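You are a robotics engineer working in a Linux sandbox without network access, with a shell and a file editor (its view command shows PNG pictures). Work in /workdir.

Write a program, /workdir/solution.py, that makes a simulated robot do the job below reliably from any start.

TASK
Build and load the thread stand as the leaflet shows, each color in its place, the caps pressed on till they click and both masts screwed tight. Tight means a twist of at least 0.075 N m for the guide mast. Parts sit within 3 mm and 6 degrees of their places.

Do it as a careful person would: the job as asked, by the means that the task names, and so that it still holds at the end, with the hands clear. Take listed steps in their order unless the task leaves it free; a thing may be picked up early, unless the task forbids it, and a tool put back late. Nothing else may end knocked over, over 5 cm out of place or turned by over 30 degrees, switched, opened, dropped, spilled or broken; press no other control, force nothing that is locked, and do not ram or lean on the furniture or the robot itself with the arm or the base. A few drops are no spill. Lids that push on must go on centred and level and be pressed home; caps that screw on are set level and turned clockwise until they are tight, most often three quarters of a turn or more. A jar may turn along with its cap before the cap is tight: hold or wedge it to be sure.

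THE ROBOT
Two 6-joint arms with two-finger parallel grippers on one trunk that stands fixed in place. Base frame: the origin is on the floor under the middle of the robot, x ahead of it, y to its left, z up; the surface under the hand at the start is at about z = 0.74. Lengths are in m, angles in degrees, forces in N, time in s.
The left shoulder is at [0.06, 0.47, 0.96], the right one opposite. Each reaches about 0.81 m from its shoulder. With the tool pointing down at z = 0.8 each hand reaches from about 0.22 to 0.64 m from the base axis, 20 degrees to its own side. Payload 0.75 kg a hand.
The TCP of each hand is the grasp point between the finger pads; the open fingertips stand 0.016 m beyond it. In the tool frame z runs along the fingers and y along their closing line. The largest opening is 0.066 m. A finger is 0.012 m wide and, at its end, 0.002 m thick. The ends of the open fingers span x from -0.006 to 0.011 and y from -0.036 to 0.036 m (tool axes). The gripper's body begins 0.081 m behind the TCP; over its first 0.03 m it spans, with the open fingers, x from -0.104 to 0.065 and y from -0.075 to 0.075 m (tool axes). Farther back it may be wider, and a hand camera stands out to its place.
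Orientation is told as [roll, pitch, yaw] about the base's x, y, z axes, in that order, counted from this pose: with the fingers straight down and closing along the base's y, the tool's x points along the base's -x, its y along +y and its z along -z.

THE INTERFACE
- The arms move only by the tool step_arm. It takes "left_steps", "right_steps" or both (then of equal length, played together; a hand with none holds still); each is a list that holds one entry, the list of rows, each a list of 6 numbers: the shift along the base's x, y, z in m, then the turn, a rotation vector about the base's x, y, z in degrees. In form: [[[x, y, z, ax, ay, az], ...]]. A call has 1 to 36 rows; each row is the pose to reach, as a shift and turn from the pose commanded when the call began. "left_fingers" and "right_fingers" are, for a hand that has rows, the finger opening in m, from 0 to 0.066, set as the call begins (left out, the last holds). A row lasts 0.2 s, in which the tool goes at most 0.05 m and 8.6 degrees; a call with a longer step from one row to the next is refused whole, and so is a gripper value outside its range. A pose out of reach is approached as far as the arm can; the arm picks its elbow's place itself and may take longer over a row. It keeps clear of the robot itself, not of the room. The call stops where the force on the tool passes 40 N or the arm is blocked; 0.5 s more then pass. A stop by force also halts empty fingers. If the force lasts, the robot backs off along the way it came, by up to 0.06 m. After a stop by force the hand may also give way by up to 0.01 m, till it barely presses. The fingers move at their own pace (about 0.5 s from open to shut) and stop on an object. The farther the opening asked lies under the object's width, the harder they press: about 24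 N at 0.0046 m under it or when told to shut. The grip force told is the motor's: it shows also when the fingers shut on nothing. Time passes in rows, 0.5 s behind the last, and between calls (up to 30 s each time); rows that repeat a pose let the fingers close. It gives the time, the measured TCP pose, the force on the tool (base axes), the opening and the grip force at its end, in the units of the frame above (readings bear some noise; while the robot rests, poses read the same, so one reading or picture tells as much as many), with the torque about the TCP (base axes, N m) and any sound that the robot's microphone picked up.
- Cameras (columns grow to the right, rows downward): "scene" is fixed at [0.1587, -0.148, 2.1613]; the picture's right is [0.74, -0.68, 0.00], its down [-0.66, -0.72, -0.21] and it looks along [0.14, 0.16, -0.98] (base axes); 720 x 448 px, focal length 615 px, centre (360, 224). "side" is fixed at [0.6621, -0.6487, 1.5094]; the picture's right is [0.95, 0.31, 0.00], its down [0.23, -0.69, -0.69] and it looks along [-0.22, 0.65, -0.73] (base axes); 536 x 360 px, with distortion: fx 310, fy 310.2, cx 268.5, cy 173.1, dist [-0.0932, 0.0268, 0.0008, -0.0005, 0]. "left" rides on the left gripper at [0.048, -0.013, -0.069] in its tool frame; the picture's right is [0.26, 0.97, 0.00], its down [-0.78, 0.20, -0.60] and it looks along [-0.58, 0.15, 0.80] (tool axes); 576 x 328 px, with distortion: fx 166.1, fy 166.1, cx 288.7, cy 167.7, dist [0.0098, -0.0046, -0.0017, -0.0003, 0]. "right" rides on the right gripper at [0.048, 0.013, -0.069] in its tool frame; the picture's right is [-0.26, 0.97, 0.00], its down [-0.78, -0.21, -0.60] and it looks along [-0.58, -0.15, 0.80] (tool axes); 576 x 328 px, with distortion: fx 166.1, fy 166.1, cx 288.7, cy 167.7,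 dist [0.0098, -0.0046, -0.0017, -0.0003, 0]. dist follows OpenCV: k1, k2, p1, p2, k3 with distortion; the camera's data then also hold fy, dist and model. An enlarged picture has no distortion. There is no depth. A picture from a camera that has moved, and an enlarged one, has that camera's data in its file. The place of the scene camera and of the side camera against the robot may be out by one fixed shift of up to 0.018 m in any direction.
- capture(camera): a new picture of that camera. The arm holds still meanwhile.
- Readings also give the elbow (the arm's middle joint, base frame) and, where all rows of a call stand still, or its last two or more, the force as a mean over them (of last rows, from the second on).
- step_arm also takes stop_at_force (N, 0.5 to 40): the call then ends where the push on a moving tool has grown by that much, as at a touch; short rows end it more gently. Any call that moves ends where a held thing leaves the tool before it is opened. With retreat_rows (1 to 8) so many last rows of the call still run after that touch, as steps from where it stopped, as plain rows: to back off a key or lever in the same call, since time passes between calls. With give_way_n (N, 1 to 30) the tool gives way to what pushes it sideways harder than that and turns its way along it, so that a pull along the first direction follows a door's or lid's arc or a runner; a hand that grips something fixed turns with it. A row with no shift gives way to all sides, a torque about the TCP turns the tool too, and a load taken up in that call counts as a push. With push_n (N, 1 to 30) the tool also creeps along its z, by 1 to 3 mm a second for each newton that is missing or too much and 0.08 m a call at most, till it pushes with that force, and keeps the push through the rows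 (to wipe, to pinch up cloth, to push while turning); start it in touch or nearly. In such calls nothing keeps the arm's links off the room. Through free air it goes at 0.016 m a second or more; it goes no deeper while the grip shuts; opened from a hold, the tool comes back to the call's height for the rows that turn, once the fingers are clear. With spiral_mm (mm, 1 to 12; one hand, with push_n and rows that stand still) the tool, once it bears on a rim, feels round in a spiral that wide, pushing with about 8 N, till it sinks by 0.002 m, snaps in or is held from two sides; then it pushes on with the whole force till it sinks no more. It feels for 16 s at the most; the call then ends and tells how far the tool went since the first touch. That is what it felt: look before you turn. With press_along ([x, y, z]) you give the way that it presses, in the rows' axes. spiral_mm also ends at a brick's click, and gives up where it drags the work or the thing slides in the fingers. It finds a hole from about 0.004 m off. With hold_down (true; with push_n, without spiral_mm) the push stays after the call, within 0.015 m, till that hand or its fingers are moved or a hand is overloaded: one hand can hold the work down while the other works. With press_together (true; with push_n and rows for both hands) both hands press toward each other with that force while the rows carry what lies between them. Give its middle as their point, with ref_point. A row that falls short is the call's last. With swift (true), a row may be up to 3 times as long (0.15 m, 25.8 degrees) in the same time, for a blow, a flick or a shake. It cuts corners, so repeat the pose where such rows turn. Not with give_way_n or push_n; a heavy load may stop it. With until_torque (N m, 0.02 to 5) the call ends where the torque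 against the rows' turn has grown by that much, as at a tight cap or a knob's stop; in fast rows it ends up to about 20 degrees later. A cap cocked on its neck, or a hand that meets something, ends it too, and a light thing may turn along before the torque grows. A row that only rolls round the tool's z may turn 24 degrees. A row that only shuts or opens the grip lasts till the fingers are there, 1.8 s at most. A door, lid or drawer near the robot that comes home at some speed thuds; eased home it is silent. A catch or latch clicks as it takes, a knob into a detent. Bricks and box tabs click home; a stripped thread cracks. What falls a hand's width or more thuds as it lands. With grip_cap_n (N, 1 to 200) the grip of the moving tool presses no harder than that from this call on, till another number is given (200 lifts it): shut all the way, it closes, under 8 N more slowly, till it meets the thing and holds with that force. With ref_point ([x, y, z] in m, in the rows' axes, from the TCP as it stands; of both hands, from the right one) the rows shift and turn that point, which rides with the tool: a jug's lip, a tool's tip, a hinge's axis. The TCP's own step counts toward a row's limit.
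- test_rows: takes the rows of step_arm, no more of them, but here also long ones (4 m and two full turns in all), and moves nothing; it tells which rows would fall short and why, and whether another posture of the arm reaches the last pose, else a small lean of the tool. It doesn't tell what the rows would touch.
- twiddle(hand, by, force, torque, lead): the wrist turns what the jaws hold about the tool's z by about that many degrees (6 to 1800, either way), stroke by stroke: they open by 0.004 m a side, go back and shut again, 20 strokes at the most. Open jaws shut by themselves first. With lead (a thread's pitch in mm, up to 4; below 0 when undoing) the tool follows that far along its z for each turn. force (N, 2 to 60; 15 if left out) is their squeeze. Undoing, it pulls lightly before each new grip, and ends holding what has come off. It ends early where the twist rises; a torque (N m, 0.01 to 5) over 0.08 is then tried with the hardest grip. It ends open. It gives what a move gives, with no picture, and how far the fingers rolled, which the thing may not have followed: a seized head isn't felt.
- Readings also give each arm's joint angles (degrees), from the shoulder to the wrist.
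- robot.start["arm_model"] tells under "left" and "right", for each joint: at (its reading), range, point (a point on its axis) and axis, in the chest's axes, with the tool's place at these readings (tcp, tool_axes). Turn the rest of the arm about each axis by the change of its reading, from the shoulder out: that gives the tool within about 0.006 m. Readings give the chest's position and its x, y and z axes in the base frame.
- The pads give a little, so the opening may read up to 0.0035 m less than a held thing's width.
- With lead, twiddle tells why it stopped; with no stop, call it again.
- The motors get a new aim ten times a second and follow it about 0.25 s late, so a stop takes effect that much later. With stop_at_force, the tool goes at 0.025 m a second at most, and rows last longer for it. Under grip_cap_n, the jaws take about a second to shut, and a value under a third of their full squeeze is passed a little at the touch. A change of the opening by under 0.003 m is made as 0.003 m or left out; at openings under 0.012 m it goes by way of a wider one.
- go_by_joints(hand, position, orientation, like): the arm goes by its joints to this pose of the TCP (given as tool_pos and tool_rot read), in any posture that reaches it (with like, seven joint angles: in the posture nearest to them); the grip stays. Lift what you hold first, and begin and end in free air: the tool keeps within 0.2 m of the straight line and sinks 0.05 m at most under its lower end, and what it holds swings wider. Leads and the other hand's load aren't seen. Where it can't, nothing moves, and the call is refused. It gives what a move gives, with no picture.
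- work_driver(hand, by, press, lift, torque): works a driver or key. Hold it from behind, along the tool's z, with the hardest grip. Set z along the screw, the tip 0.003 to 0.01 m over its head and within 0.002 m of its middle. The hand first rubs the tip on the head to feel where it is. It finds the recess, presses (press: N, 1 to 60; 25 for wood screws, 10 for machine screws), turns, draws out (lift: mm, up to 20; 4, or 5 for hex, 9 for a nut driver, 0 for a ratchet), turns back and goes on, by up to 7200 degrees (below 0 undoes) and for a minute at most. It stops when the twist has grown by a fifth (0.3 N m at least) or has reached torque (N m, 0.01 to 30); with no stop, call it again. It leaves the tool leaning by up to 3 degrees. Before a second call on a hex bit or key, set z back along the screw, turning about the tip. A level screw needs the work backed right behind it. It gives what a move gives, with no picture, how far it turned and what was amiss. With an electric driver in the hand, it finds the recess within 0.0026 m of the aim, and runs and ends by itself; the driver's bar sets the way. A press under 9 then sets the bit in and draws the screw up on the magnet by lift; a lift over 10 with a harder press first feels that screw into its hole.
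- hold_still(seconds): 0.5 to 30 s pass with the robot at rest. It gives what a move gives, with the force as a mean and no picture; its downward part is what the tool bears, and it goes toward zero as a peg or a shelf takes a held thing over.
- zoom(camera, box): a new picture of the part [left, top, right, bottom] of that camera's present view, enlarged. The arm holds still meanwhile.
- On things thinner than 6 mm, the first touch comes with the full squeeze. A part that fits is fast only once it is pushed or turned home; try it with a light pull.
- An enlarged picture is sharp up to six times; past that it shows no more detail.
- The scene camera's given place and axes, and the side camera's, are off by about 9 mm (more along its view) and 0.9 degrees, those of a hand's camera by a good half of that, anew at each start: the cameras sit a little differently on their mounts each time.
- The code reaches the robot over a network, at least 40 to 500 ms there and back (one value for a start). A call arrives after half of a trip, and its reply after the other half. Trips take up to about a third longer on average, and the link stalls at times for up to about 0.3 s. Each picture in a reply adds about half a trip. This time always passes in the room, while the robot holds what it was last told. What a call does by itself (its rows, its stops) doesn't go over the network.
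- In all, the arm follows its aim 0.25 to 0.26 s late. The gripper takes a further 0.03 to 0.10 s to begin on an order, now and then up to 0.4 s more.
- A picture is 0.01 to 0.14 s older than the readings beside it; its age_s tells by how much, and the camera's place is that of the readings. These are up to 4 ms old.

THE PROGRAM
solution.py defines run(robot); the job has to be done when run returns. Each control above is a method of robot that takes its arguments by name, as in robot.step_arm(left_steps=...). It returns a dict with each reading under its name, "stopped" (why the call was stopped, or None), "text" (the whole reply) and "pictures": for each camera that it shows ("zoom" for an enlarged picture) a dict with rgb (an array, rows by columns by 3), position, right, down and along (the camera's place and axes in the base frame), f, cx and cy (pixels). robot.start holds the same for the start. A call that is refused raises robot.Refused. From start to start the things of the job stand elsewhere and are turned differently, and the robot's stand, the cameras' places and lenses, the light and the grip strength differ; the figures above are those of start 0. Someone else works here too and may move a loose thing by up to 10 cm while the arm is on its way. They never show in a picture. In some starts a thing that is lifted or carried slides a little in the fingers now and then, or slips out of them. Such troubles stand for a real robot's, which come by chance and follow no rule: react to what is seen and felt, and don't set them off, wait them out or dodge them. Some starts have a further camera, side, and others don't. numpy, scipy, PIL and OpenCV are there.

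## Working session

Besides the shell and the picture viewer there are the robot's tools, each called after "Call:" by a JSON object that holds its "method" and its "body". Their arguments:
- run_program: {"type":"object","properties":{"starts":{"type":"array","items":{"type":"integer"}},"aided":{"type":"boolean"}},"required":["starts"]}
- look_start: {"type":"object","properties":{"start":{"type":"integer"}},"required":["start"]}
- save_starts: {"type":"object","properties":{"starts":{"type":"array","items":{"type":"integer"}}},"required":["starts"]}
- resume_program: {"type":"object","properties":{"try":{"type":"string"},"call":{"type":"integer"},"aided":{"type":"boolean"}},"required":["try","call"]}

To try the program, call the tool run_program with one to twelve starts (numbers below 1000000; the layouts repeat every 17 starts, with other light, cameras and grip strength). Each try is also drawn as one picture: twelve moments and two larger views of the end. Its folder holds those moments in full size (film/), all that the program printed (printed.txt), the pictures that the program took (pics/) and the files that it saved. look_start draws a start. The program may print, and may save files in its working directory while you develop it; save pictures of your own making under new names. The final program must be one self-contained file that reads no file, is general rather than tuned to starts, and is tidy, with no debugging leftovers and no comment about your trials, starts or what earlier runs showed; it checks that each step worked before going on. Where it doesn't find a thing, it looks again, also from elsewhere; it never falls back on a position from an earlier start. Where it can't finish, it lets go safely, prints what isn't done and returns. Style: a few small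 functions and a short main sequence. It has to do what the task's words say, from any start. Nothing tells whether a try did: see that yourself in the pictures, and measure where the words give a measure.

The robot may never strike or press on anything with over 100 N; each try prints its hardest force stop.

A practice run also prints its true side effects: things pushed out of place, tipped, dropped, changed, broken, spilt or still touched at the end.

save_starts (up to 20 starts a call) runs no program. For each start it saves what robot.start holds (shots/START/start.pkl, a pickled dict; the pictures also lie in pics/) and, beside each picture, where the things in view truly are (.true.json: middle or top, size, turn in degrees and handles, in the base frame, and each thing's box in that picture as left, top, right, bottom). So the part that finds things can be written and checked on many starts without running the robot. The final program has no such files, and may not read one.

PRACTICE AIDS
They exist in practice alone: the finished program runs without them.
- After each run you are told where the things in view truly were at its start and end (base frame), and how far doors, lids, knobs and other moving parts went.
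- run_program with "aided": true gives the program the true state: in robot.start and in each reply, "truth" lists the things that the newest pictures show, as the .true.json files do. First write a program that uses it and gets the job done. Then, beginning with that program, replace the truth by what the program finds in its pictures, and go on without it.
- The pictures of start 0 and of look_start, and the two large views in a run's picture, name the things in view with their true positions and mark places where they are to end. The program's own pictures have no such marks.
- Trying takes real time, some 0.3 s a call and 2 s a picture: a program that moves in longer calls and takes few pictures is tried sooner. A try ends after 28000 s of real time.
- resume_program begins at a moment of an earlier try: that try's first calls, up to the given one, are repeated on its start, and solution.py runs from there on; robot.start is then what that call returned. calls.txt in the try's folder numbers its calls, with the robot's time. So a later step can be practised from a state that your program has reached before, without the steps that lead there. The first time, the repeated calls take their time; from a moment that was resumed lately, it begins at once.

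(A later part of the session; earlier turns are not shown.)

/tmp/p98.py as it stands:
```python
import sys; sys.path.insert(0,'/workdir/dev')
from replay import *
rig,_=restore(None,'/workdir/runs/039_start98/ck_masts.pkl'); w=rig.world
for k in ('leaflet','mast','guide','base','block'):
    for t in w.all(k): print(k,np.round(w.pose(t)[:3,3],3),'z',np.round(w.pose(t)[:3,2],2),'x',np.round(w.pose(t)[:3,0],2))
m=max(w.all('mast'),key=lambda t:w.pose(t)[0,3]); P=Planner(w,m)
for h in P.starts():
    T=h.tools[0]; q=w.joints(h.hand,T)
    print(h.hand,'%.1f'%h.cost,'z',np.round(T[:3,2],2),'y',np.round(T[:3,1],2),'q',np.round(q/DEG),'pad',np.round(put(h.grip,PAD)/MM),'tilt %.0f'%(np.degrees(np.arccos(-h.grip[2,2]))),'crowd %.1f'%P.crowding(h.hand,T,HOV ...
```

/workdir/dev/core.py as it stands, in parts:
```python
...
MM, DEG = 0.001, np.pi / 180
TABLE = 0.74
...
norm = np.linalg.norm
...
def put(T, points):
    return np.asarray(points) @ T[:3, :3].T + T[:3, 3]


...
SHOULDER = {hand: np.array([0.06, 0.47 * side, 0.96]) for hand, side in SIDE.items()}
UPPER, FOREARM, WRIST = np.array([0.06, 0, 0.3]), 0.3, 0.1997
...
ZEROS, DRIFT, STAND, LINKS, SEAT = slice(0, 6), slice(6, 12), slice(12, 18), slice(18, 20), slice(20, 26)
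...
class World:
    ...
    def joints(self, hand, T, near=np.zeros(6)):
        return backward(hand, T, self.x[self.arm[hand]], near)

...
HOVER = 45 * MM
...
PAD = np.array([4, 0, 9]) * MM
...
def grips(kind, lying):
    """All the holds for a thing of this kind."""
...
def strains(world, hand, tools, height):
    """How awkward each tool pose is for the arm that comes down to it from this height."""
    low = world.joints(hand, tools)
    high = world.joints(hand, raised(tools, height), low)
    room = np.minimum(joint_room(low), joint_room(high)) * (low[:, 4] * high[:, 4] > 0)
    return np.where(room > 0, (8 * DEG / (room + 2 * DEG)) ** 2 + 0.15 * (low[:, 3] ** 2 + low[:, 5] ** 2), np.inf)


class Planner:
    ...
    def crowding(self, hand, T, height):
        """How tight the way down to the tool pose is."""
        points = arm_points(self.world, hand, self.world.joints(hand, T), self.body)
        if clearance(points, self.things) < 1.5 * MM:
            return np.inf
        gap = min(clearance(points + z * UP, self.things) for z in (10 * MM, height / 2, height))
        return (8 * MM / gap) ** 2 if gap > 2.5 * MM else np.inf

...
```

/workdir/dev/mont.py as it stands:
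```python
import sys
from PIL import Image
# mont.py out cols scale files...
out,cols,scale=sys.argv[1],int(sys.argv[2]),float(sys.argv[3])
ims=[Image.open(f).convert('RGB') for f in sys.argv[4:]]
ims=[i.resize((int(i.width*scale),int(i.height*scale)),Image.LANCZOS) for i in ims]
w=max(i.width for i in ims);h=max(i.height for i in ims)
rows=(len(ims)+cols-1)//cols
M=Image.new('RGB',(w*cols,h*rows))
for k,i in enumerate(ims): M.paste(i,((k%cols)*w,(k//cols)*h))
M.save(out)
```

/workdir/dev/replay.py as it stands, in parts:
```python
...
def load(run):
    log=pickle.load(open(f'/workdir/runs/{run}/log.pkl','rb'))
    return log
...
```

```bash
cd /workdir && (python dev/plan_all.py 0 1 2 3 4 5 6 7 8 > /tmp/pa1.txt & python dev/plan_all.py 9 10 11 12 13 14 15 16 > /tmp/pa2.txt; wait); cat /tmp/pa1.txt /tmp/pa2.txt
```

```text
0 8s cnR43:2>L25:0 mtR75@70:1r7>L25@105:0 mtR65@70:1>R25@105:0 geL15@-132:5r20>L15@-35:1
1 10s ceL65:1>R15:1 ceR65:11 mtR75@96:3r7>L25@105:0 mtR65@70:1>R25@105:0 geR15@-115:7r-10
2 9s cnR57:4 mtR75@70:2>L25@105:0 mtR65@70:1>R25@105:0 geR15@-132:5r-20>L15@-65:2
3 11s stL8:0>R25:1 ceL15:0>R25:1 mtR-60@122:3>L25@105:0 mtR75@70:1>R25@105:0 geL47@-116:7
4 11s snR43:5 bnR35:2>R25:3 mtR90@70:2r-7>L25@105:0 mtR65@70:1>R25@105:0 geL47@-133:3>R30@-36:1
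5 12s stL43:1>R15:1 ceL65:1>R15:1 ceL43:1>R15:1 rlL43:1>R15:1 mtR-45@70:2r-7>L25@105:0 mtR90@96:2>R25@105:0 geR15@-65:4r-10
6 9s ceL65:0>R15:1 ceL57:11 mtR75@96:3r7>L25@105:0 mtR75@70:1r7>R25@105:0 geR40@-116:7
7 9s cnR57:4 mtR75@70:2>L25@105:0 mtR-45@70:2r-7>R25@105:0 geR30@-132:3r-10>L47@-1:1
8 11s ceL43:2>R15:1 rlL65:1>R15:1 mtR65@70:2>L25@105:0 mtR65@70:1>R25@105:0 geR30@-66:6
9 10s ceL35:1>R15:1 mtR-45@70:3r-7>L25@105:0 mtR65@70:1>R25@105:0 geR30@-66:4r-10
10 9s ceL65:0>R15:1 mtR75@71:7r22>L25@105:0 mtR90@70:4r-7>R25@105:0 geR30@-66:6r-10
11 8s mtR90@70:3r15>L25@105:0 mtR65@70:0>R25@105:0 geL15@-132:5r20>L15@-115:6
12 8s cnR50:3 mtR90@70:6r-30>L25@105:0 mtR75@70:1>R25@105:0 geR30@-132:4r-10>L53@-66:3
13 9s ceL0:0>R35:1 mtR75@70:1>L25@105:0 mtR138@41:12r-30>R75@70:1r7>R25@105:0 geR30@-116:10r-20
14 11s stL35:1>R15:1 ceL43:2>R15:1 ceL50:1>R15:1 rlL65:1>R15:1 mtR75@70:1>R35@105:1 mtR75@70:1>R25@105:0 geR30@-116:10r-20
15 10s stL8:0>R25:1 mtR-60@122:3>L25@105:0 mtR75@70:1>R25@105:0 geR30@-132:4r-10>R15@-65:2
16 19s stL57:1>R25:1 ceL65:0>R25:1 ceL35:1>R25:1 mtR130@44:3(8s)>L90@70:2r-7>L35@105:1 mtR75@70:1>R25@105:0 **guide FAIL 0**
```

```bash
cd /workdir && cat >> /tmp/p98.py <<'E'
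pose=w.pose(m); poses=pose@P.turns
rows=[]
for h in grips('mast',True):
    if h.hand!='right': continue
    tools=poses@h.grip; s=strains(w,'right',tools,HOVER); low=(tools[:,2,:3]@P.corners.T).min(1)+tools[:,2,3]-TABLE
    q=w.joints('right',tools); S=SHOULDER['right']; d=norm(tools[:,:3,3]-WRIST*tools[:,:3,2]-S,axis=1)
    ok=low>-.0005
    if ok.any():
        i=np.argmin(np.where(ok,d,9))
        rows.append((d[i],np.round(put(h.grip,PAD)/MM),np.degrees(np.arccos(-h.squared[2,2])),h.cost,s[i],low[i]/MM,np.degrees(np.arcsin(tools[i,2,1])),np.round(q[i]/DEG),P.crowding('right',tools[i],HOVER)))
for r in sorted(rows,key=lambda r:r[0])[:14]: print('d %.3f pad %s tilt %.0f cost %.1f strain %.1f low %.1f roll %.0f q %s crowd %.1f'%r)
print(w.x[w.arm['right']][STAND], w.x[w.arm['right']][ZEROS]/DEG)
E
python /tmp/p98.py | tail -16
```

```text
block [ 0.42 -0.33  0.74] z [ 0. -0.  1.] x [ 0.99 -0.15 -0.  ]
d 0.566 pad [-2.  1. 41.] tilt 138 cost 7.9 strain inf low 0.7 roll -8 q [ 11.  66.  51.  24.  17. -43.] crowd 0.4
d 0.580 pad [ 0.  0. 44.] tilt 138 cost 6.7 strain inf low 0.4 roll -1 q [ 10.  70.  42.  24.  28. -38.] crowd 0.4
d 0.584 pad [-3.  1. 41.] tilt 130 cost 7.9 strain inf low 0.8 roll -8 q [ 12.  70.  39.   6.  32. -25.] crowd 0.4
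d 0.586 pad [-2.  1. 67.] tilt 138 cost 7.4 strain inf low -0.4 roll -8 q [ 13.  73.  37.  13.  23. -31.] crowd 0.5
d 0.600 pad [ 0.  0. 44.] tilt 130 cost 6.7 strain inf low 0.2 roll -1 q [ 11.  76.  26.  11.  44. -26.] crowd 0.4
d 0.600 pad [-2.  0. 41.] tilt 138 cost 1.6 strain inf low 0.8 roll -8 q [  6.  77.  26.  37.  47. -72.] crowd 0.4
d 0.604 pad [-3.  1. 68.] tilt 130 cost 7.4 strain inf low -0.3 roll -8 q [ 14.  76.  26.   3.  38. -21.] crowd 0.4
d 0.611 pad [-3.  1. 42.] tilt 120 cost 7.9 strain inf low 1.1 roll -8 q [ 13.  74.  26.  -1.  50. -18.] crowd 0.3
d 0.612 pad [-3.  0. 41.] tilt 130 cost 1.6 strain inf low 1.0 roll -8 q [  8.  75.  26.  26.  51. -62.] crowd 0.3
d 0.615 pad [ 0.  0. 44.] tilt 138 cost 0.5 strain inf low 0.7 roll -0 q [  5.  77.  26.  40.  53. -69.] crowd 0.3
d 0.618 pad [-2.  0. 67.] tilt 138 cost 1.2 strain inf low -0.3 roll -8 q [  8.  77.  26.  36.  46. -70.] crowd 0.3
d 0.628 pad [ 0.  0. 44.] tilt 120 cost 6.7 strain inf low 0.2 roll -1 q [ 12.  74.  26.   6.  55. -21.] crowd 0.4
d 0.629 pad [ 0.  0. 44.] tilt 130 cost 0.5 strain inf low 0.5 roll -0 q [  6.  75.  26.  30.  57. -61.] crowd 0.3
d 0.631 pad [-3.  0. 67.] tilt 130 cost 1.2 strain inf low -0.1 roll -8 q [  9.  75.  26.  25.  51. -60.] crowd 0.3
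[-0. -0.  0.  0.  0. -0.] [-0.19  0.47 -0.81  2.11 -1.42  1.68]
```

```bash
cd /workdir && python - <<'E'
import pickle
log=pickle.load(open('runs/039_start98/log.pkl','rb'))
am=log[0][2]['arm_model']
for h in am:
    try:
        for j in am[h]['joints']: print(h,j['at'],j['range'])
    except Exception as e: print(am[h]); break
for i in range(852,860):
    n,a,r=log[i]
    if n!='zoom': print(i,n,r['right_joint angles'],r['right_tool_pos'],r['right_tool_rot'],r['right_ft_force'],r['right_width'])
import numpy as np
Q=np.array([r['right_joint angles'] for n,a,r in log if 'right_joint angles' in r]); print(Q.min(0),Q.max(0))
E
```

```text
{'at': [56.85, 42.24, 0.0, 36.61, 0.1, 102.06, 56.77], 'range': [[-175.0, 175.0], [-104.0, 70.0], [0.0, 0.0], [2.0, 178.0], [-175.0, 175.0], [-105.0, 126.0], [-175.0, 175.0]], 'point': [[0.06, 0.47, -0.0481], [0.06, 0.47, 0.0], [0.06, 0.47, 0.0], [0.1944, 0.2642, 0.182], [0.3017, 0.0999, 0.2207], [0.3554, 0.0178, 0.24], [0.3543, 0.0191, 0.1353]], 'axis': [[0.0, 0.0, -1.0], [0.8372, 0.5469, 0.0], [0.0, 0.0, 0.0], [0.8372, 0.5469, 0.0], [-0.5366, 0.8214, -0.1933], [0.8374, 0.5466, -0.0017], [0.0102, -0.0125, 0.9999]], 'slides': [False, False, False, False, False, False, False], 'tcp': [0.3534, 0.0203, 0.0403], 'tool_axes': [[-1.0, 0.0008, 0.0095], [0.001, 0.9999, 0.0125], [-0.0094, 0.0125, -0.9999]]}
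852 step_arm [90.7, -35.8, 0.0, 129.9, -0.1, 84.8, 1.0] [0.0582, -0.2941, 1.0169] [-0.1, -1.2, 89.7] [0.2, -0.1, 0.4] 0.066
853 step_arm [13.3, 60.6, 0.0, 55.6, 6.9, 13.5, -30.3] [0.7531, -0.3004, 0.7957] [-24.6, -45.5, 48.1] [-13.7, -1.1, 4.7] 0.0319
855 step_arm [13.1, 62.9, 0.0, 56.3, 13.3, 10.2, -36.9] [0.7507, -0.3015, 0.7711] [-24.6, -46.1, 48.4] [3.3, 1.6, 3.4] 0.0319
857 step_arm [12.7, 64.2, 0.0, 55.7, 24.6, 9.3, -49.1] [0.752, -0.3007, 0.763] [-25.0, -46.9, 50.2] [-10.7, 0.2, 7.4] 0.0319
858 step_arm [12.5, 64.2, 0.0, 55.2, 24.7, 9.0, -49.5] [0.7555, -0.3021, 0.768] [-26.2, -47.3, 51.0] [-7.2, -1.3, 7.6] 0.0118
859 step_arm [12.6, 62.8, 0.0, 56.7, 22.9, 9.8, -47.7] [0.7509, -0.3023, 0.7722] [-25.2, -46.6, 50.5] [6.6, 0.8, -0.9] 0.0
[  3.5 -37.6   0.   35.5 -54.4 -27.5 -88.7] [ 90.7  64.2   0.  143.9  81.8  95.5 119.3]
```

```bash
cd /workdir && for d in runs/039_start*; do [ -d $d ] || continue; echo "$d $(grep -o "heard[^']*" $d/trace.txt | sort | uniq -c | tr '\n' ';' | tr -s ' ')"; awk '/stroke/{s=s" "$7} /twists/{print "   gaps" s; s=""}' $d/trace.txt | tr -d ']' ; done; for s in 92 96; do sed -n '/CK guide/,$p' runs/039_start$s/trace.txt | cut -c1-130 | grep -v "see.* \(base\|mast\)"; done
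```

```text
runs/039_start100  2 heard: snap;
   gaps 4.6 4.3 3.9 3.3 3.0 2.7 2.3 1.9 1.4 1.0 0.7 0.7 0.7
   gaps 4.7 4.2 3.7 3.3 2.8 2.4 1.9 1.7 1.3 0.7 0.5 0.3 0.3
runs/039_start101  2 heard: snap;
runs/039_start90  2 heard: snap;
   gaps 4.5 4.3 4.0 3.8 4.0 3.4 3.5 3.3 2.5 2.8 1.9 1.4 1.5 1.5 0.9 0.8 0.7
   gaps 4.2 3.9 3.4 3.0 2.6 2.2 1.9 1.4 1.0 0.7 0.3 0.1 0.1
runs/039_start91  2 heard: snap;
   gaps 4.6 4.3 4.1 3.6 3.3 3.1 2.6 2.2 1.8 1.6 1.2 0.9 0.6 0.7
   gaps 4.4 3.9 3.5 3.1 2.6 2.3 1.8 1.4 1.2 0.7 0.3 0.3 0.2
runs/039_start92  2 heard: snap;
   gaps 4.6 4.3 4.1 3.9 3.5 3.0 2.6 2.3 1.9 1.5 1.2 1.1 1.1
   gaps 4.9 4.5 4.1 3.7 3.1 2.6 2.2 1.7 1.3 0.9 0.5 0.4 0.4
runs/039_start93  2 heard: snap;
   gaps 4.6 4.5 4.4 4.1 3.8 3.7 3.8 3.4 2.9 2.8 2.5 2.2 2.0 1.9 1.6 1.2 1.0 0.8 0.9 0.7 0.6
   gaps 4.0 3.7 3.3 3.0 2.5 2.3 1.8 1.6 1.2 0.8 0.5 0.3 0.3
runs/039_start94  2 heard: snap;
   gaps 5.1 4.7 4.2 3.8 3.3 3.1 2.7 2.4 2.0 1.6 1.2 1.0 1.0
   gaps 4.2 3.7 3.5 3.0 2.6 2.3 1.9 1.5 1.1 0.7 0.4 0.3 0.3
runs/039_start95  2 heard: snap;
   gaps 5.5 4.9 3.7 3.6 3.5 3.1 2.7 2.4 1.9 1.5 1.1 0.8 0.7
   gaps 5.2 4.2 3.7 3.3 2.9 2.6 2.3 1.8 1.5 1.1 0.6 0.3 0.4
runs/039_start96  2 heard: snap;
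   gaps 4.1 4.0 3.8 3.4 3.0 2.5 2.0 1.8 2.1 1.3 0.8 0.6 0.6
   gaps 4.5 3.9 3.4 3.2 2.8 2.2 1.9 1.5 1.0 0.5 0.3 0.1 0.0
runs/039_start97  2 heard: snap;
   gaps 4.9 4.1 3.5 3.0 2.5 2.3 2.0 1.6 1.2 0.8 0.6 0.3 0.3
   gaps 4.4 3.6 3.1 2.7 2.5 1.9 1.6 1.3 0.9 0.6 0.1 0.3 0.1
runs/039_start98  2 heard: snap;
   gaps 4.5 4.3 4.0 3.7 3.0 2.6 2.3 1.9 1.5 1.2 0.7 0.4 0.7 0.5 0.5 0.5 0.5 0.5 0.3 0.5 0.4 0.5 0.3 0.4 0.4 0.5 0.4 0.4 0.4 0.4 0.3 0.4 0.4 0.3
runs/039_start99  2 heard: snap;
   gaps 4.7 4.0 3.5 3.2 2.9 2.7 2.3 2.0 1.7 1.3 1.1 0.8 0.5 0.2 0.2 0.0
   gaps 4.4 4.2 3.7 3.4 2.8 2.5 2.1 1.7 1.1 0.8 0.5 0.4 0.3
CK guide call 786
#786 == leg guide right cost 3.8 stop  t1464
   see 501 #788 r guide n231 sh 0.94 sur 0.7 d[-0.6 -0.3 0.1] r[0.1 0.8 0.0]
   see 502 #790 r guide n257 sh 0.88 sur 1.6 d[0.4 -0.4 -0.0] r[-0.1 -0.8 -0.1]
#791 at [-0.2 0.4 0.2]
#792 grip guide 22.2
   rethink guide d[-0.5 1.1 0.3] r[0.4 1.9 0.1] sh 0.70 -> 0.66 merit x1.05
   see 503 #794 r guide n228 sh 0.70 sur 3.8 d[-0.7 0.7 0.6] r[0.4 3.8 0.1]
#794 == leg guide right cost 5.5 goal held t1479
   see 507 #796 r guide n171 sh 0.70 sur 1.2 d[-0.2 0.5 -0.2] r[0.1 0.3 0.1]
   see 511 #797 s guide n194 sh 0.82 sur 3.2 d[1.2 -0.7 0.9] r[-0.3 0.6 0.1]
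   see 515 #799 r guide n172 sh 0.72 sur 0.7 d[0.0 0.4 -0.4] r[-0.1 0.3 -0.0]
   see 519 #800 s guide n193 sh 0.78 sur 1.8 d[-0.2 -0.2 -2.5] r[-0.9 0.2 0.1]
#800 over [-0.1 0.3 26.5]
#801 read [0.1 0.3 7.4] [2.7 0.7 3.2]
   rethink guide d[-0.0 0.3 -0.6] r[-0.2 0.7 -0.1] sh 0.72 -> 0.77 merit x1.20
   see 523 #802 r guide n172 sh 0.72 sur 0.9 d[0.1 0.2 -0.8] r[-0.4 0.2 -0.1]
   see 527 #803 s guide n190 sh 0.78 sur 1.2 d[0.3 0.2 0.2] r[0.0 0.2 0.0]
#803 seen [0.6 0.3 7.3] entry 14
#804 down [1.1 0.8 2.3] [5.3 0.9 11.5]
   see 531 #807 r guide n192 sh 0.93 sur 1.5 d[0.1 1.0 0.6] r[0.1 1.0 -0.1]
   see 535 #808 s guide n186 sh 0.76 sur 2.5 d[0.6 0.6 2.0] r[0.4 -2.6 -0.0] MOVED 5
#808 left guide [0.8 0.6 1.8] tilt [-2.5 -0.2]
Trying again, as the guide does not sit in its place.
   see 537 #819 s block n137 sh 0.57 sur 1.4 d[-0.3 -2.5 -4.6] r[0.0 0.0 0.1] MOVED 5
   see 539 #823 l guide n190 sh 0.93 sur 1.5 d[-0.8 -1.2 -1.7] r[-0.4 1.1 -0.0]
CK guide call 756
#756 == leg guide left cost 7.3 goal  t1617
   see 483 #759 l guide n197 sh 0.80 sur 0.9 d[-0.2 0.5 1.1] r[0.5 0.2 0.2]
   see 484 #761 l guide n217 sh 0.77 sur 0.8 d[-0.1 -1.1 -0.1] r[-0.0 -0.4 -0.0]
#762 at [-1.6 0.6 0.1]
#763 grip guide 22.8
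   rethink guide d[-0.5 1.1 -1.2] r[0.2 -1.6 -0.1] sh 0.64 -> 0.67 merit x1.04
   see 485 #765 l guide n230 sh 0.64 sur 2.8 d[-0.5 -2.1 -0.9] r[0.1 -1.5 -0.1]
#765 == leg guide left cost 1.6 goal held t1642
   rethink guide d[-0.3 1.3 -0.2] r[-0.0 -0.2 -0.1] sh 0.53 -> 0.54 merit x1.04
   see 489 #767 l guide n213 sh 0.53 sur 2.1 d[-0.3 -0.0 0.1] r[-0.1 -0.2 -0.1]
   see 493 #768 s guide n139 sh 0.30 sur 2.0 d[0.8 0.1 1.4] r[-0.0 -0.1 0.1]
   rethink guide d[-0.1 0.8 -0.6] r[0.2 -0.2 -0.0] sh 0.56 -> 0.59 merit x1.03
   see 497 #770 l guide n209 sh 0.56 sur 1.0 d[-0.1 -0.5 -0.4] r[0.2 -0.2 -0.0]
   see 501 #771 s guide n145 sh 0.41 sur 1.5 d[0.0 1.0 2.5] r[-0.1 -0.1 0.1]
#771 over [1.4 -0.4 24.2]
#772 read [0.5 -0.9 10.2] [2.6 -2.8 2.9]
#773 press 2.0  [0.5 -0.1 -5.3] [-10.0 1.4 -3.8]
#774 press 2.3  [0.2 0.7 -5.5] [-7.3 -1.9 -0.2]
   see 505 #775 l guide n208 sh 0.61 sur 2.7 d[0.6 -1.2 1.9] r[-1.3 0.1 0.6]
   see 509 #776 s guide n141 sh 0.29 sur 2.4 d[1.2 0.2 -0.7] r[0.5 -0.1 0.1]
#776 seen [0.4 -1.1 10.5] entry 14
   see 513 #779 l guide n216 sh 0.45 sur 5.9 d[-0.1 1.2 -4.4] r[4.3 0.1 0.4] MOVED 214
   see 517 #780 s guide n146 sh 0.43 sur 2.6 d[-1.1 0.2 6.0] r[-1.9 -0.2 0.0] MOVED 16
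#780 over [-0.9 -2.1 27.5]
   rethink guide d[0.3 3.0 -3.6] r[2.6 0.0 0.6] sh 0.44 -> 0.58 merit x1.10
   see 521 #782 l guide n213 sh 0.44 sur 4.7 d[0.0 0.2 -2.0] r[1.7 0.1 0.5] MOVED 22
   see 525 #783 s guide n145 sh 0.42 sur 2.5 d[-1.1 -0.1 6.1] r[-1.8 -0.2 0.0] MOVED 15
#783 over [-1.4 -3.5 19.2]
   see 529 #785 l guide n216 sh 0.55 sur 4.6 d[-0.1 -0.1 -2.0] r[1.6 0.1 0.5] MOVED 17
   see 533 #786 s guide n146 sh 0.33 sur 2.0 d[-0.4 0.1 5.2] r[-1.3 -0.1 0.0] MOVED 11
#786 over [-2.0 -2.9 16.3]
#787 read [-1.6 -3.0 15.3] [16.3 -16.7 5.1]
#788 press 2.0  [-2.1 -1.0 -0.1] [-15.3 0.9 -3.5]
#789 press 2.3  [0.4 0.4 -3.8] [8.3 -13.4 5.5]
#790 press 2.6  [1.8 2.1 -3.0] [20.3 -21.5 4.3]
#791 press 2.9  [1.9 2.4 -3.3] [-11.3 -0.1 -0.2]
#792 press 3.2  [2.1 2.6 -5.6] [-7.4 -1.7 1.0]
   see 537 #793 l guide n207 sh 0.49 sur 2.5 d[1.3 -0.7 1.5] r[-2.2 0.0 0.8]
   see 541 #794 s guide n141 sh 0.41 sur 5.9 d[2.6 2.6 -4.7] r[1.2 0.1 0.3] MOVED 16
#794 seen [1.4 0.2 12.7] entry 14
   rethink guide d[-0.2 -0.1 -5.0] r[2.0 0.0 -0.1] sh 0.48 -> 0.48 merit x1.03
   see 545 #797 l guide n210 sh 0.48 sur 2.5 d[-0.2 -0.0 -4.8] r[2.0 -0.0 -0.0] MOVED 51
   see 549 #798 s guide n140 sh 0.53 sur 3.6 d[2.1 -0.3 -3.8] r[1.4 0.1 0.1]
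#798 over [0.5 1.5 21.7]
   see 553 #800 l guide n204 sh 0.62 sur 6.3 d[-0.2 0.5 -0.5] r[1.2 0.0 0.6] MOVED 12
   see 557 #801 s guide n141 sh 0.63 sur 2.4 d[1.6 -1.6 -3.9] r[1.0 0.1 0.1]
#801 over [1.6 1.6 17.2]
   see 561 #803 l guide n204 sh 0.63 sur 6.2 d[-0.3 0.7 -0.6] r[1.2 0.0 0.6] MOVED 16
   see 565 #804 s guide n141 sh 0.60 sur 2.5 d[1.4 -2.6 -3.6] r[0.5 0.1 0.1] MOVED 5
#804 over [1.3 0.3 17.8]
#805 read [2.7 -0.9 9.4] [10.3 -4.5 10.4]
   see 569 #806 l guide n190 sh 0.60 sur 4.5 d[-0.9 0.7 0.1] r[0.0 -0.0 0.2]
   see 573 #807 s guide n140 sh 0.68 sur 1.0 d[0.3 -0.2 -1.6] r[0.7 0.0 -0.1]
#807 seen [2.1 -0.9 9.6] entry 14
#808 down [2.3 -1.1 10.1] [3.5 1.0 13.4]
   see 577 #811 l guide n176 sh 0.95 sur 2.7 d[1.0 -1.0 3.5] r[-0.2 0.7 0.0] MOVED 18
   see 581 #812 s guide n130 sh 0.74 sur 1.7 d[0.0 0.4 -2.2] r[1.0 -1.3 -0.1] MOVED 6
#812 left guide [0.7 -0.1 1.6] tilt [-0.7 -0.7]
Trying again, as the guide does not sit in its place.
   see 583 #823 s block n164 sh 0.78 sur 0.8 d[0.9 -1.5 -2.4] r[0.0 0.0 0.1]
   see 585 #827 r guide n190 sh 0.98 sur 0.8 d[-0.4 -0.1 -1.5] r[-0.6 -0.1 -0.0]
```

```bash
cd /workdir/runs/039_start96 && python ../../dev/mont.py /tmp/m.jpg 3 1 see_0485.jpg see_0497.jpg see_0501.jpg see_0505.jpg see_0513.jpg see_0517.jpg see_0553.jpg see_0569.jpg see_0573.jpg
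```

```text
(no output)
```

View /tmp/m.jpg

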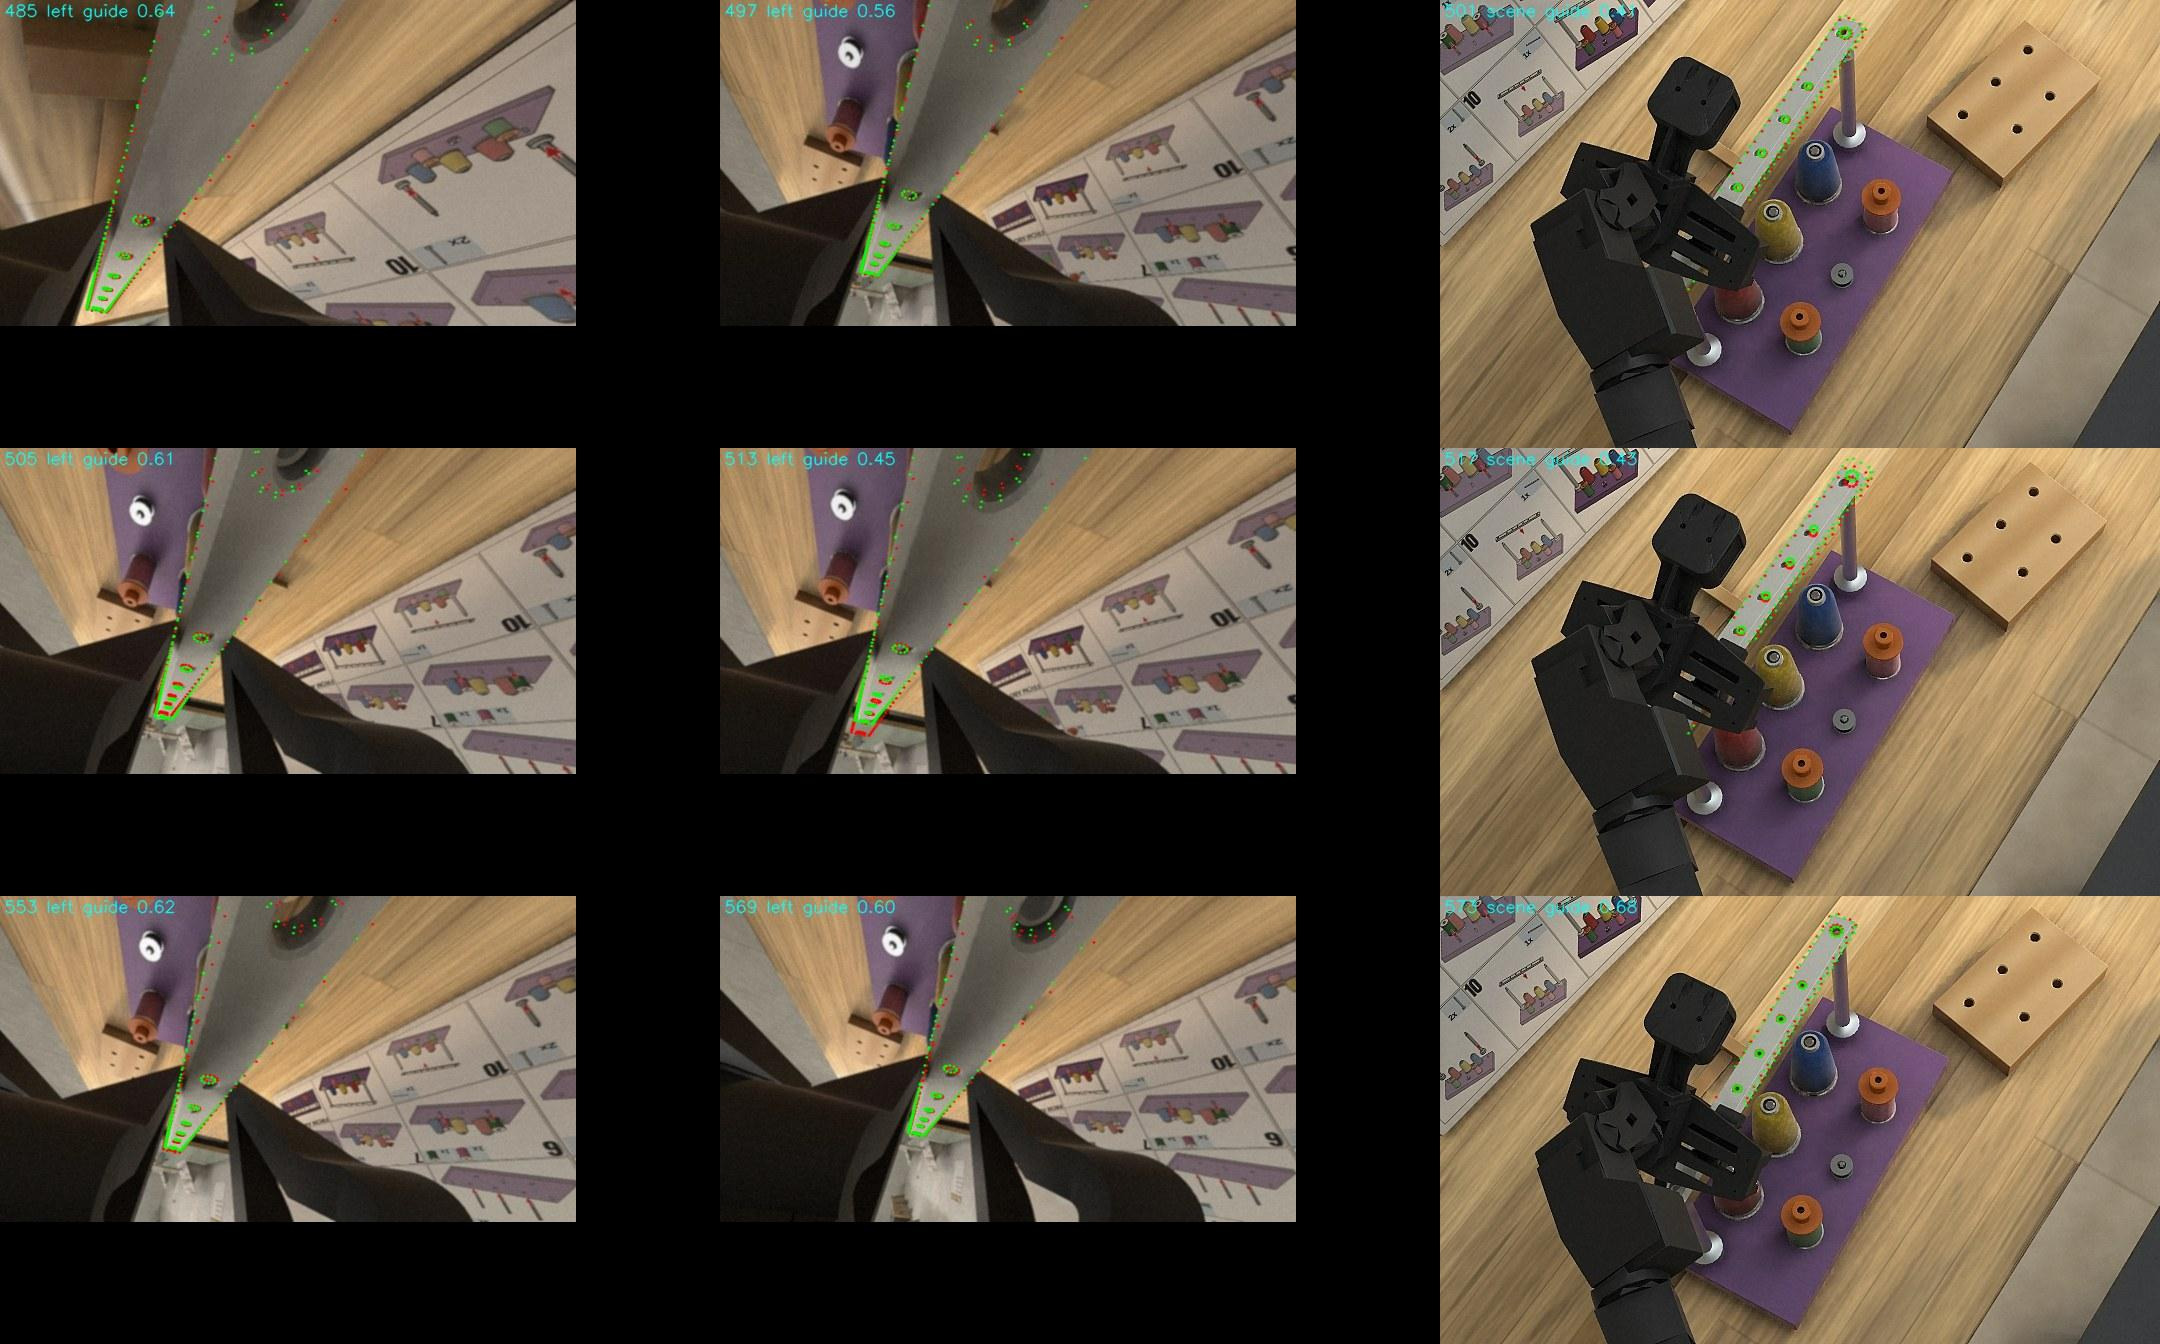

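```bash
cd /workdir && for s in 90 91 93 94 95 97 99 100; do echo "--$s"; sed -n '/CK guide/,$p' runs/039_start$s/trace.txt | grep -v "see.* \(base\|mast\)\|rethink\|swung\|CK\|grip\| at " | sed 's/ d\[.*\] r\[[^]]*\]//; s/   see [0-9]* #[0-9]* \(.\) guide n[0-9]* sh /\1/; s/ sur / /; s/^#[0-9]* //' | tr '\n' '|' | cut -c1-1300; echo; done; python dev/ck.py 2>/dev/null; ls runs/039_start96
```

```text
--90
== leg guide right cost 5.9 goal  t1548|r0.97 0.7|r0.97 1.7|r0.90 0.7|== leg guide right cost 4.2 goal held t1563|r0.86 0.6|s0.97 1.9|r0.88 0.7|s0.95 0.6|over [-1.0 0.7 24.6]|read [0.4 -1.0 9.4] [3.3 1.7 3.6]|r0.89 0.9|s0.97 0.6|seen [0.5 -0.8 9.5] entry 14|down [-0.1 0.1 1.2] [3.6 1.3 3.9]|r0.96 0.9|s0.96 0.8|left guide [0.1 -0.1 0.5] tilt [-0.1 -0.1]|

--91
== leg guide right cost 6.0 goal  t1623|r0.86 1.4|r0.70 2.1|r0.64 4.4|== leg guide right cost 4.5 goal held t1641|r0.63 1.0|s0.93 4.5|r0.64 1.2|s0.95 1.6|over [0.9 -1.4 23.8]|r0.61 1.2|s0.97 1.4|over [-0.4 0.2 20.9]|read [-0.5 0.2 6.1] [1.7 0.5 3.3]|r0.61 1.0|s0.94 1.0|seen [-0.4 0.3 6.2] entry 14|down [0.0 0.4 1.5] [1.9 0.0 6.2]|r0.87 3.0 MOVED 14|s0.96 0.9|left guide [0.0 0.1 0.6] tilt [-3.9 0.0]|

--93
== leg guide right cost 2.5 stop  t1445|r0.81 1.4|r0.80 1.8|r0.63 1.4|== leg guide right cost 5.9 goal held t1462|r0.61 0.4|s0.79 0.9|r0.63 0.7|s0.78 0.9|over [-1.2 0.0 28.0]|read [-0.7 -0.4 7.1] [2.1 -0.3 3.7]|r0.61 0.5|s0.78 1.7|seen [-0.6 -0.4 6.6] entry 14|down [-0.7 0.4 0.5] [1.3 -0.4 4.9]|r0.83 3.4|s0.77 1.0|left guide [-0.0 0.4 0.1] tilt [-0.8 0.1]|

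--94
== leg guide right cost 5.9 goal  t1423|r0.96 0.8|r0.91 0.8|r0.84 0.7|== leg guide right cost 4.3 goal held t1438|r0.81 0.8|s0.96 0.8|r0.84 0.6|s0.98 1.1|over [-1.6 1.4 29.8]|r0.83 0.5|s0.98 1.3|over [-1.0 -0.0 20.5]|read [1.1 -0.3 8.4] [1.9 1.1 4.2]|r0.83 0.7|s0.97 0.8|seen [0.8 -0.3 8.2] entry 14|down [0.6 0.8 1.6] [-0.1 0.0 4.3]|r0.96 1.8|s0.98 1.3|left guide [0.7 0.5 0.8] tilt [0.3 -0.1]|

--95
== leg guide right cost 4.7 goal  t1567|r0.88 2.2|r0.80 2.2|r0.65 2.7|== leg guide right cost 1.5 goal held t1583|r0.66 0.8|s0.56 1.1|r0.66 0.9|s0.62 1.2|over [2.9 -0.2 30.3]|r0.66 0.7|s0.70 0.9|over [0.1 0.4 21.6]|read [-0.1 -0.3 8.5] [3.2 1.5 4.1]|r0.69 1.0 MOVED 13|s0.75 1.1|seen [0.0 -0.1 9.3] entry 14|r0.60 2.9 MOVED 68|s0.76 1.5|over [-0.0 0.6 24.6]|read [1.5 -0.0 10.1] [3.0 2.2 5.8]|press 2.0  [-0.8 -0.6 -6.1] [-7.8 -1.4 -1.4]|press 2.3  [-1.0 -0.6 -5.8] [7.4 7.4 7.2]|r0.65 2.1|s0.88 1.4|seen [-0.6 -0.2 11.4] entry 14|r0.80 4.3 MOVED 157|s0.94 2.1 MOVED 5|over [0.0 2.1 30.0]|read [0.7 0.7 7.5] [2.3 0.0 3.4]|r0.82 2.1|s0.95 1.5 MOVED 7|seen [0.2 0.5 6.8] entry 14|down [0.9 0.6 -0.0] [-15.0 -10.6 -1.4]|r0.99 2.2|s0.95 0.6|left guide [0.7 0.1 0.6] tilt [-0.8 0.1]|

--97
== leg guide right cost 3.7 stop  t1584|r0.96 1.2|r0.77 0.5|r0.69 5.4 MOVED 26|== leg guide right cost 5.5 goal held t1602|r0.73 5.8 MOVED 782|s0.80 1.5|r0.80 2.0|s0.87 1.1|over [3.1 -0.2 25.6]|r0.82 1.4|s0.76 1.1|over [1.0 0.1 23.1]|read [0.3 0.5 10.5] [4.1 1.5 4.1]|press 2.0  [-0.6 -0.8 -6.4] [-10.4 -1.9 -2.4]|r0.85 0.6|s0.73 0.9|seen [-0.1 -0.9 8.5] entry 14|r0.78 0.8|s0.78 1.4|over [0.4 1.0 28.6]|read [-0.3 -0.7 7.0] [3.7 3.2 4.1]|r0.85 0.6|s0.72 1.0|seen [-0.0 -0.4 7.5] entry 14|down [0.2 -0.1 2.1] [1.6 -0.4 7.4]|r0.93 0.8|s0.72 1.4|left guide [0.3 -0.1 0.8] tilt [-0.3 -0.1]|

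--99
== leg guide right cost 5.4 stop  t1648|r0.87 0.6|r0.91 0.6|r0.71 4.2|== leg guide right cost 5.6 goal held t1665|r0.64 1.2|s0.28 1.6|r0.66 1.3|s0.39 2.4|over [1.1 1.0 27.0]|read [1.4 0.6 8.2] [-6.8 0.4 -0.6]|r0.67 1.0|s0.43 2.6|seen [1.9 0.7 8.3] entry 14|down [2.3 0.8 9.0] [-6.0 -0.6 8.0]|r0.96 0.7|s0.76 1.4|left guide [0.1 -0.3 0.0] tilt [-0.2 0.0]|

--100
== leg guide right cost 5.0 stop  t1557|r0.88 3.1|r0.84 2.3|r0.69 2.6|== leg guide right cost 5.6 goal held t1574|r0.69 0.7|s0.65 3.1|r0.70 0.7|s0.58 2.6|over [0.9 -0.1 26.7]|read [1.0 1.2 8.6] [1.9 -0.5 4.7]|r0.70 0.7|s0.49 2.1|seen [0.7 0.7 8.4] entry 14|down [1.6 0.7 8.3] [2.1 -1.6 14.7]|r0.92 1.9|s0.91 1.9 MOVED 7|left guide [0.1 0.3 1.4] tilt [-1.9 -0.4]|

calls.txt
ck_guide.pkl
ck_masts.pkl
film
film.png
log.pkl
pics
printed.txt
see_0001.jpg
see_0002.jpg
see_0003.jpg
see_0004.jpg
see_0005.jpg
see_0006.jpg
see_0007.jpg
see_0008.jpg
see_0009.jpg
see_0010.jpg
see_0011.jpg
see_0012.jpg
see_0013.jpg
see_0014.jpg
see_0015.jpg
see_0016.jpg
see_0017.jpg
see_0018.jpg
see_0019.jpg
see_0020.jpg
see_0021.jpg
see_0022.jpg
see_0023.jpg
see_0024.jpg
see_0025.jpg
see_0026.jpg
see_0027.jpg
see_0028.jpg
see_0029.jpg
see_0030.jpg
see_0031.jpg
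see_0032.jpg
see_0033.jpg
see_0034.jpg
see_0035.jpg
see_0036.jpg
see_0037.jpg
see_0038.jpg
see_0039.jpg
see_0040.jpg
see_0041.jpg
see_0042.jpg
see_0043.jpg
see_0044.jpg
see_0045.jpg
see_0046.jpg
see_0047.jpg
see_0048.jpg
see_0049.jpg
see_0050.jpg
see_0051.jpg
see_0052.jpg
see_0053.jpg
see_0054.jpg
see_0055.jpg
see_0056.jpg
see_0057.jpg
see_0058.jpg
see_0059.jpg
see_0060.jpg
see_0061.jpg
see_0062.jpg
see_0063.jpg
see_0064.jpg
see_0065.jpg
see_0066.jpg
see_0067.jpg
see_0068.jpg
see_0069.jpg
see_0070.jpg
see_0071.jpg
see_0072.jpg
see_0073.jpg
see_0074.jpg
see_0075.jpg
see_0076.jpg
see_0077.jpg
see_0078.jpg
see_0079.jpg
see_0080.jpg
see_0081.jpg
see_0082.jpg
see_0083.jpg
see_0084.jpg
see_0085.jpg
see_0086.jpg
see_0087.jpg
see_0088.jpg
see_0089.jpg
see_0090.jpg
see_0091.jpg
see_0092.jpg
see_0093.jpg
see_0094.jpg
see_0095.jpg
see_0096.jpg
see_0097.jpg
see_0098.jpg
see_0099.jpg
see_0100.jpg
see_0101.jpg
see_0102.jpg
see_0103.jpg
see_0104.jpg
see_0105.jpg
see_0106.jpg
see_0107.jpg
see_0108.jpg
see_0109.jpg
see_0110.jpg
see_0111.jpg
see_0112.jpg
see_0113.jpg
see_0114.jpg
see_0115.jpg
see_0116.jpg
see_0117.jpg
see_0118.jpg
see_0119.jpg
see_0120.jpg
see_0121.jpg
see_0122.jpg
see_0123.jpg
see_0124.jpg
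see_0125.jpg
see_0126.jpg
see_0127.jpg
see_0128.jpg
see_0129.jpg
see_0130.jpg
see_0131.jpg
see_0132.jpg
see_0133.jpg
see_0134.jpg
see_0135.jpg
see_0136.jpg
see_0137.jpg
see_0138.jpg
see_0139.jpg
see_0140.jpg
see_0141.jpg
see_0142.jpg
see_0143.jpg
see_0144.jpg
see_0145.jpg
see_0146.jpg
see_0147.jpg
see_0148.jpg
see_0149.jpg
see_0150.jpg
see_0151.jpg
see_0152.jpg
see_0153.jpg
see_0154.jpg
see_0155.jpg
see_0156.jpg
see_0157.jpg
see_0158.jpg
see_0159.jpg
see_0160.jpg
see_0161.jpg
see_0162.jpg
see_0163.jpg
see_0164.jpg
see_0165.jpg
see_0166.jpg
see_0167.jpg
see_0168.jpg
see_0169.jpg
see_0170.jpg
see_0171.jpg
see_0172.jpg
see_0173.jpg
see_0174.jpg
see_0175.jpg
see_0176.jpg
see_0177.jpg
see_0178.jpg
see_0179.jpg
see_0180.jpg
see_0181.jpg
see_0182.jpg
see_0183.jpg
see_0184.jpg
see_0185.jpg
see_0186.jpg
see_0187.jpg
see_0188.jpg
see_0189.jpg
see_0190.jpg
see_0191.jpg
see_0192.jpg
see_0193.jpg
see_0194.jpg
see_0195.jpg
see_0196.jpg
see_0197.jpg
see_0198.jpg
see_0199.jpg
see_0200.jpg
see_0201.jpg
see_0202.jpg
see_0203.jpg
see_0204.jpg
see_0205.jpg
see_0206.jpg
see_0207.jpg
see_0208.jpg
see_0209.jpg
see_0210.jpg
see_0211.jpg
see_0212.jpg
see_0213.jpg
see_0214.jpg
see_0215.jpg
see_0216.jpg
see_0217.jpg
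see_0218.jpg
see_0219.jpg
see_0220.jpg
see_0221.jpg
see_0222.jpg
see_0223.jpg
see_0224.jpg
see_0225.jpg
see_0226.jpg
see_0227.jpg
see_0228.jpg
see_0229.jpg
see_0230.jpg
see_0231.jpg
see_0232.jpg
see_0233.jpg
see_0234.jpg
see_0235.jpg
see_0236.jpg
see_0237.jpg
see_0238.jpg
see_0239.jpg
see_0240.jpg
see_0241.jpg
see_0242.jpg
see_0243.jpg
see_0244.jpg
see_0245.jpg
see_0246.jpg
see_0247.jpg
see_0248.jpg
see_0249.jpg
see_0250.jpg
see_0251.jpg
see_0252.jpg
see_0253.jpg
see_0254.jpg
see_0255.jpg
see_0256.jpg
see_0257.jpg
see_0258.jpg
see_0259.jpg
see_0260.jpg
see_0261.jpg
see_0262.jpg
see_0263.jpg
see_0264.jpg
see_0265.jpg
see_0266.jpg
see_0267.jpg
see_0268.jpg
see_0269.jpg
see_0270.jpg
see_0271.jpg
see_0272.jpg
see_0273.jpg
see_0274.jpg
see_0275.jpg
see_0276.jpg
see_0277.jpg
see_0278.jpg
see_0279.jpg
see_0280.jpg
see_0281.jpg
see_0282.jpg
see_0283.jpg
see_0284.jpg
see_0285.jpg
see_0286.jpg
see_0287.jpg
see_0288.jpg
see_0289.jpg
see_0290.jpg
see_0291.jpg
see_0292.jpg
see_0293.jpg
see_0294.jpg
see_0295.jpg
see_0296.jpg
see_0297.jpg
see_0298.jpg
see_0299.jpg
see_0300.jpg
see_0301.jpg
see_0302.jpg
see_0303.jpg
see_0304.jpg
see_0305.jpg
see_0306.jpg
see_0307.jpg
see_0308.jpg
see_0309.jpg
see_0310.jpg
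see_0311.jpg
see_0312.jpg
see_0313.jpg
see_0314.jpg
see_0315.jpg
see_0316.jpg
see_0317.jpg
see_0318.jpg
see_0319.jpg
see_0320.jpg
see_0321.jpg
see_0322.jpg
see_0323.jpg
see_0324.jpg
see_0325.jpg
see_0326.jpg
see_0327.jpg
see_0328.jpg
see_0329.jpg
see_0330.jpg
see_0331.jpg
see_0332.jpg
see_0333.jpg
see_0334.jpg
see_0335.jpg
see_0336.jpg
see_0337.jpg
see_0338.jpg
see_0339.jpg
see_0340.jpg
see_0341.jpg
see_0342.jpg
see_0343.jpg
see_0344.jpg
see_0345.jpg
see_0346.jpg
see_0347.jpg
see_0348.jpg
see_0349.jpg
see_0350.jpg
see_0351.jpg
see_0352.jpg
see_0353.jpg
see_0354.jpg
see_0355.jpg
see_0356.jpg
see_0357.jpg
see_0358.jpg
see_0359.jpg
see_0360.jpg
see_0361.jpg
see_0362.jpg
see_0363.jpg
see_0364.jpg
see_0365.jpg
see_0366.jpg
see_0367.jpg
see_0368.jpg
see_0369.jpg
see_0370.jpg
see_0371.jpg
see_0372.jpg
see_0373.jpg
see_0374.jpg
see_0375.jpg
see_0376.jpg
see_0377.jpg
see_0378.jpg
see_0379.jpg
see_0380.jpg
see_0381.jpg
see_0382.jpg
see_0383.jpg
see_0384.jpg
see_0385.jpg
see_0386.jpg
see_0387.jpg
see_0388.jpg
see_0389.jpg
see_0390.jpg
see_0391.jpg
see_0392.jpg
see_0393.jpg
see_0394.jpg
see_0395.jpg
see_0396.jpg
see_0397.jpg
see_0398.jpg
see_0399.jpg
see_0400.jpg
see_0401.jpg
see_0402.jpg
see_0403.jpg
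see_0404.jpg
see_0405.jpg
see_0406.jpg
see_0407.jpg
see_0408.jpg
see_0409.jpg
see_0410.jpg
see_0411.jpg
see_0412.jpg
see_0413.jpg
see_0414.jpg
see_0415.jpg
see_0416.jpg
see_0417.jpg
see_0418.jpg
see_0419.jpg
see_0420.jpg
see_0421.jpg
see_0422.jpg
see_0423.jpg
see_0424.jpg
see_0425.jpg
see_0426.jpg
see_0427.jpg
see_0428.jpg
see_0429.jpg
see_0430.jpg
see_0431.jpg
see_0432.jpg
see_0433.jpg
see_0434.jpg
see_0435.jpg
see_0436.jpg
see_0437.jpg
see_0438.jpg
see_0439.jpg
see_0440.jpg
see_0441.jpg
see_0442.jpg
see_0443.jpg
see_0444.jpg
see_0445.jpg
see_0446.jpg
see_0447.jpg
see_0448.jpg
see_0449.jpg
see_0450.jpg
see_0451.jpg
see_0452.jpg
see_0453.jpg
see_0454.jpg
see_0455.jpg
see_0456.jpg
see_0457.jpg
see_0458.jpg
see_0459.jpg
see_0460.jpg
see_0461.jpg
see_0462.jpg
see_0463.jpg
see_0464.jpg
see_0465.jpg
see_0466.jpg
see_0467.jpg
see_0468.jpg
see_0469.jpg
see_0470.jpg
see_0471.jpg
see_0472.jpg
see_0473.jpg
see_0474.jpg
see_0475.jpg
see_0476.jpg
see_0477.jpg
see_0478.jpg
see_0479.jpg
see_0480.jpg
see_0481.jpg
see_0482.jpg
see_0483.jpg
see_0484.jpg
see_0485.jpg
see_0486.jpg
see_0487.jpg
see_0488.jpg
see_0489.jpg
see_0490.jpg
see_0491.jpg
see_0492.jpg
see_0493.jpg
see_0494.jpg
see_0495.jpg
see_0496.jpg
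see_0497.jpg
see_0498.jpg
see_0499.jpg
see_0500.jpg
see_0501.jpg
see_0502.jpg
see_0503.jpg
see_0504.jpg
see_0505.jpg
see_0506.jpg
see_0507.jpg
see_0508.jpg
see_0509.jpg
see_0510.jpg
see_0511.jpg
see_0512.jpg
see_0513.jpg
see_0514.jpg
see_0515.jpg
see_0516.jpg
see_0517.jpg
see_0518.jpg
see_0519.jpg
see_0520.jpg
see_0521.jpg
see_0522.jpg
see_0523.jpg
see_0524.jpg
see_0525.jpg
see_0526.jpg
see_0527.jpg
see_0528.jpg
see_0529.jpg
see_0530.jpg
see_0531.jpg
see_0532.jpg
see_0533.jpg
see_0534.jpg
see_0535.jpg
see_0536.jpg
see_0537.jpg
see_0538.jpg
see_0539.jpg
see_0540.jpg
see_0541.jpg
see_0542.jpg
see_0543.jpg
see_0544.jpg
see_0545.jpg
see_0546.jpg
see_0547.jpg
see_0548.jpg
see_0549.jpg
see_0550.jpg
see_0551.jpg
see_0552.jpg
see_0553.jpg
see_0554.jpg
see_0555.jpg
see_0556.jpg
see_0557.jpg
see_0558.jpg
see_0559.jpg
see_0560.jpg
see_0561.jpg
see_0562.jpg
see_0563.jpg
see_0564.jpg
see_0565.jpg
see_0566.jpg
see_0567.jpg
see_0568.jpg
see_0569.jpg
see_0570.jpg
see_0571.jpg
see_0572.jpg
see_0573.jpg
see_0574.jpg
see_0575.jpg
see_0576.jpg
see_0577.jpg
see_0578.jpg
see_0579.jpg
see_0580.jpg
see_0581.jpg
see_0582.jpg
see_0583.jpg
see_0584.jpg
see_0585.jpg
solution.py
trace.txt
```

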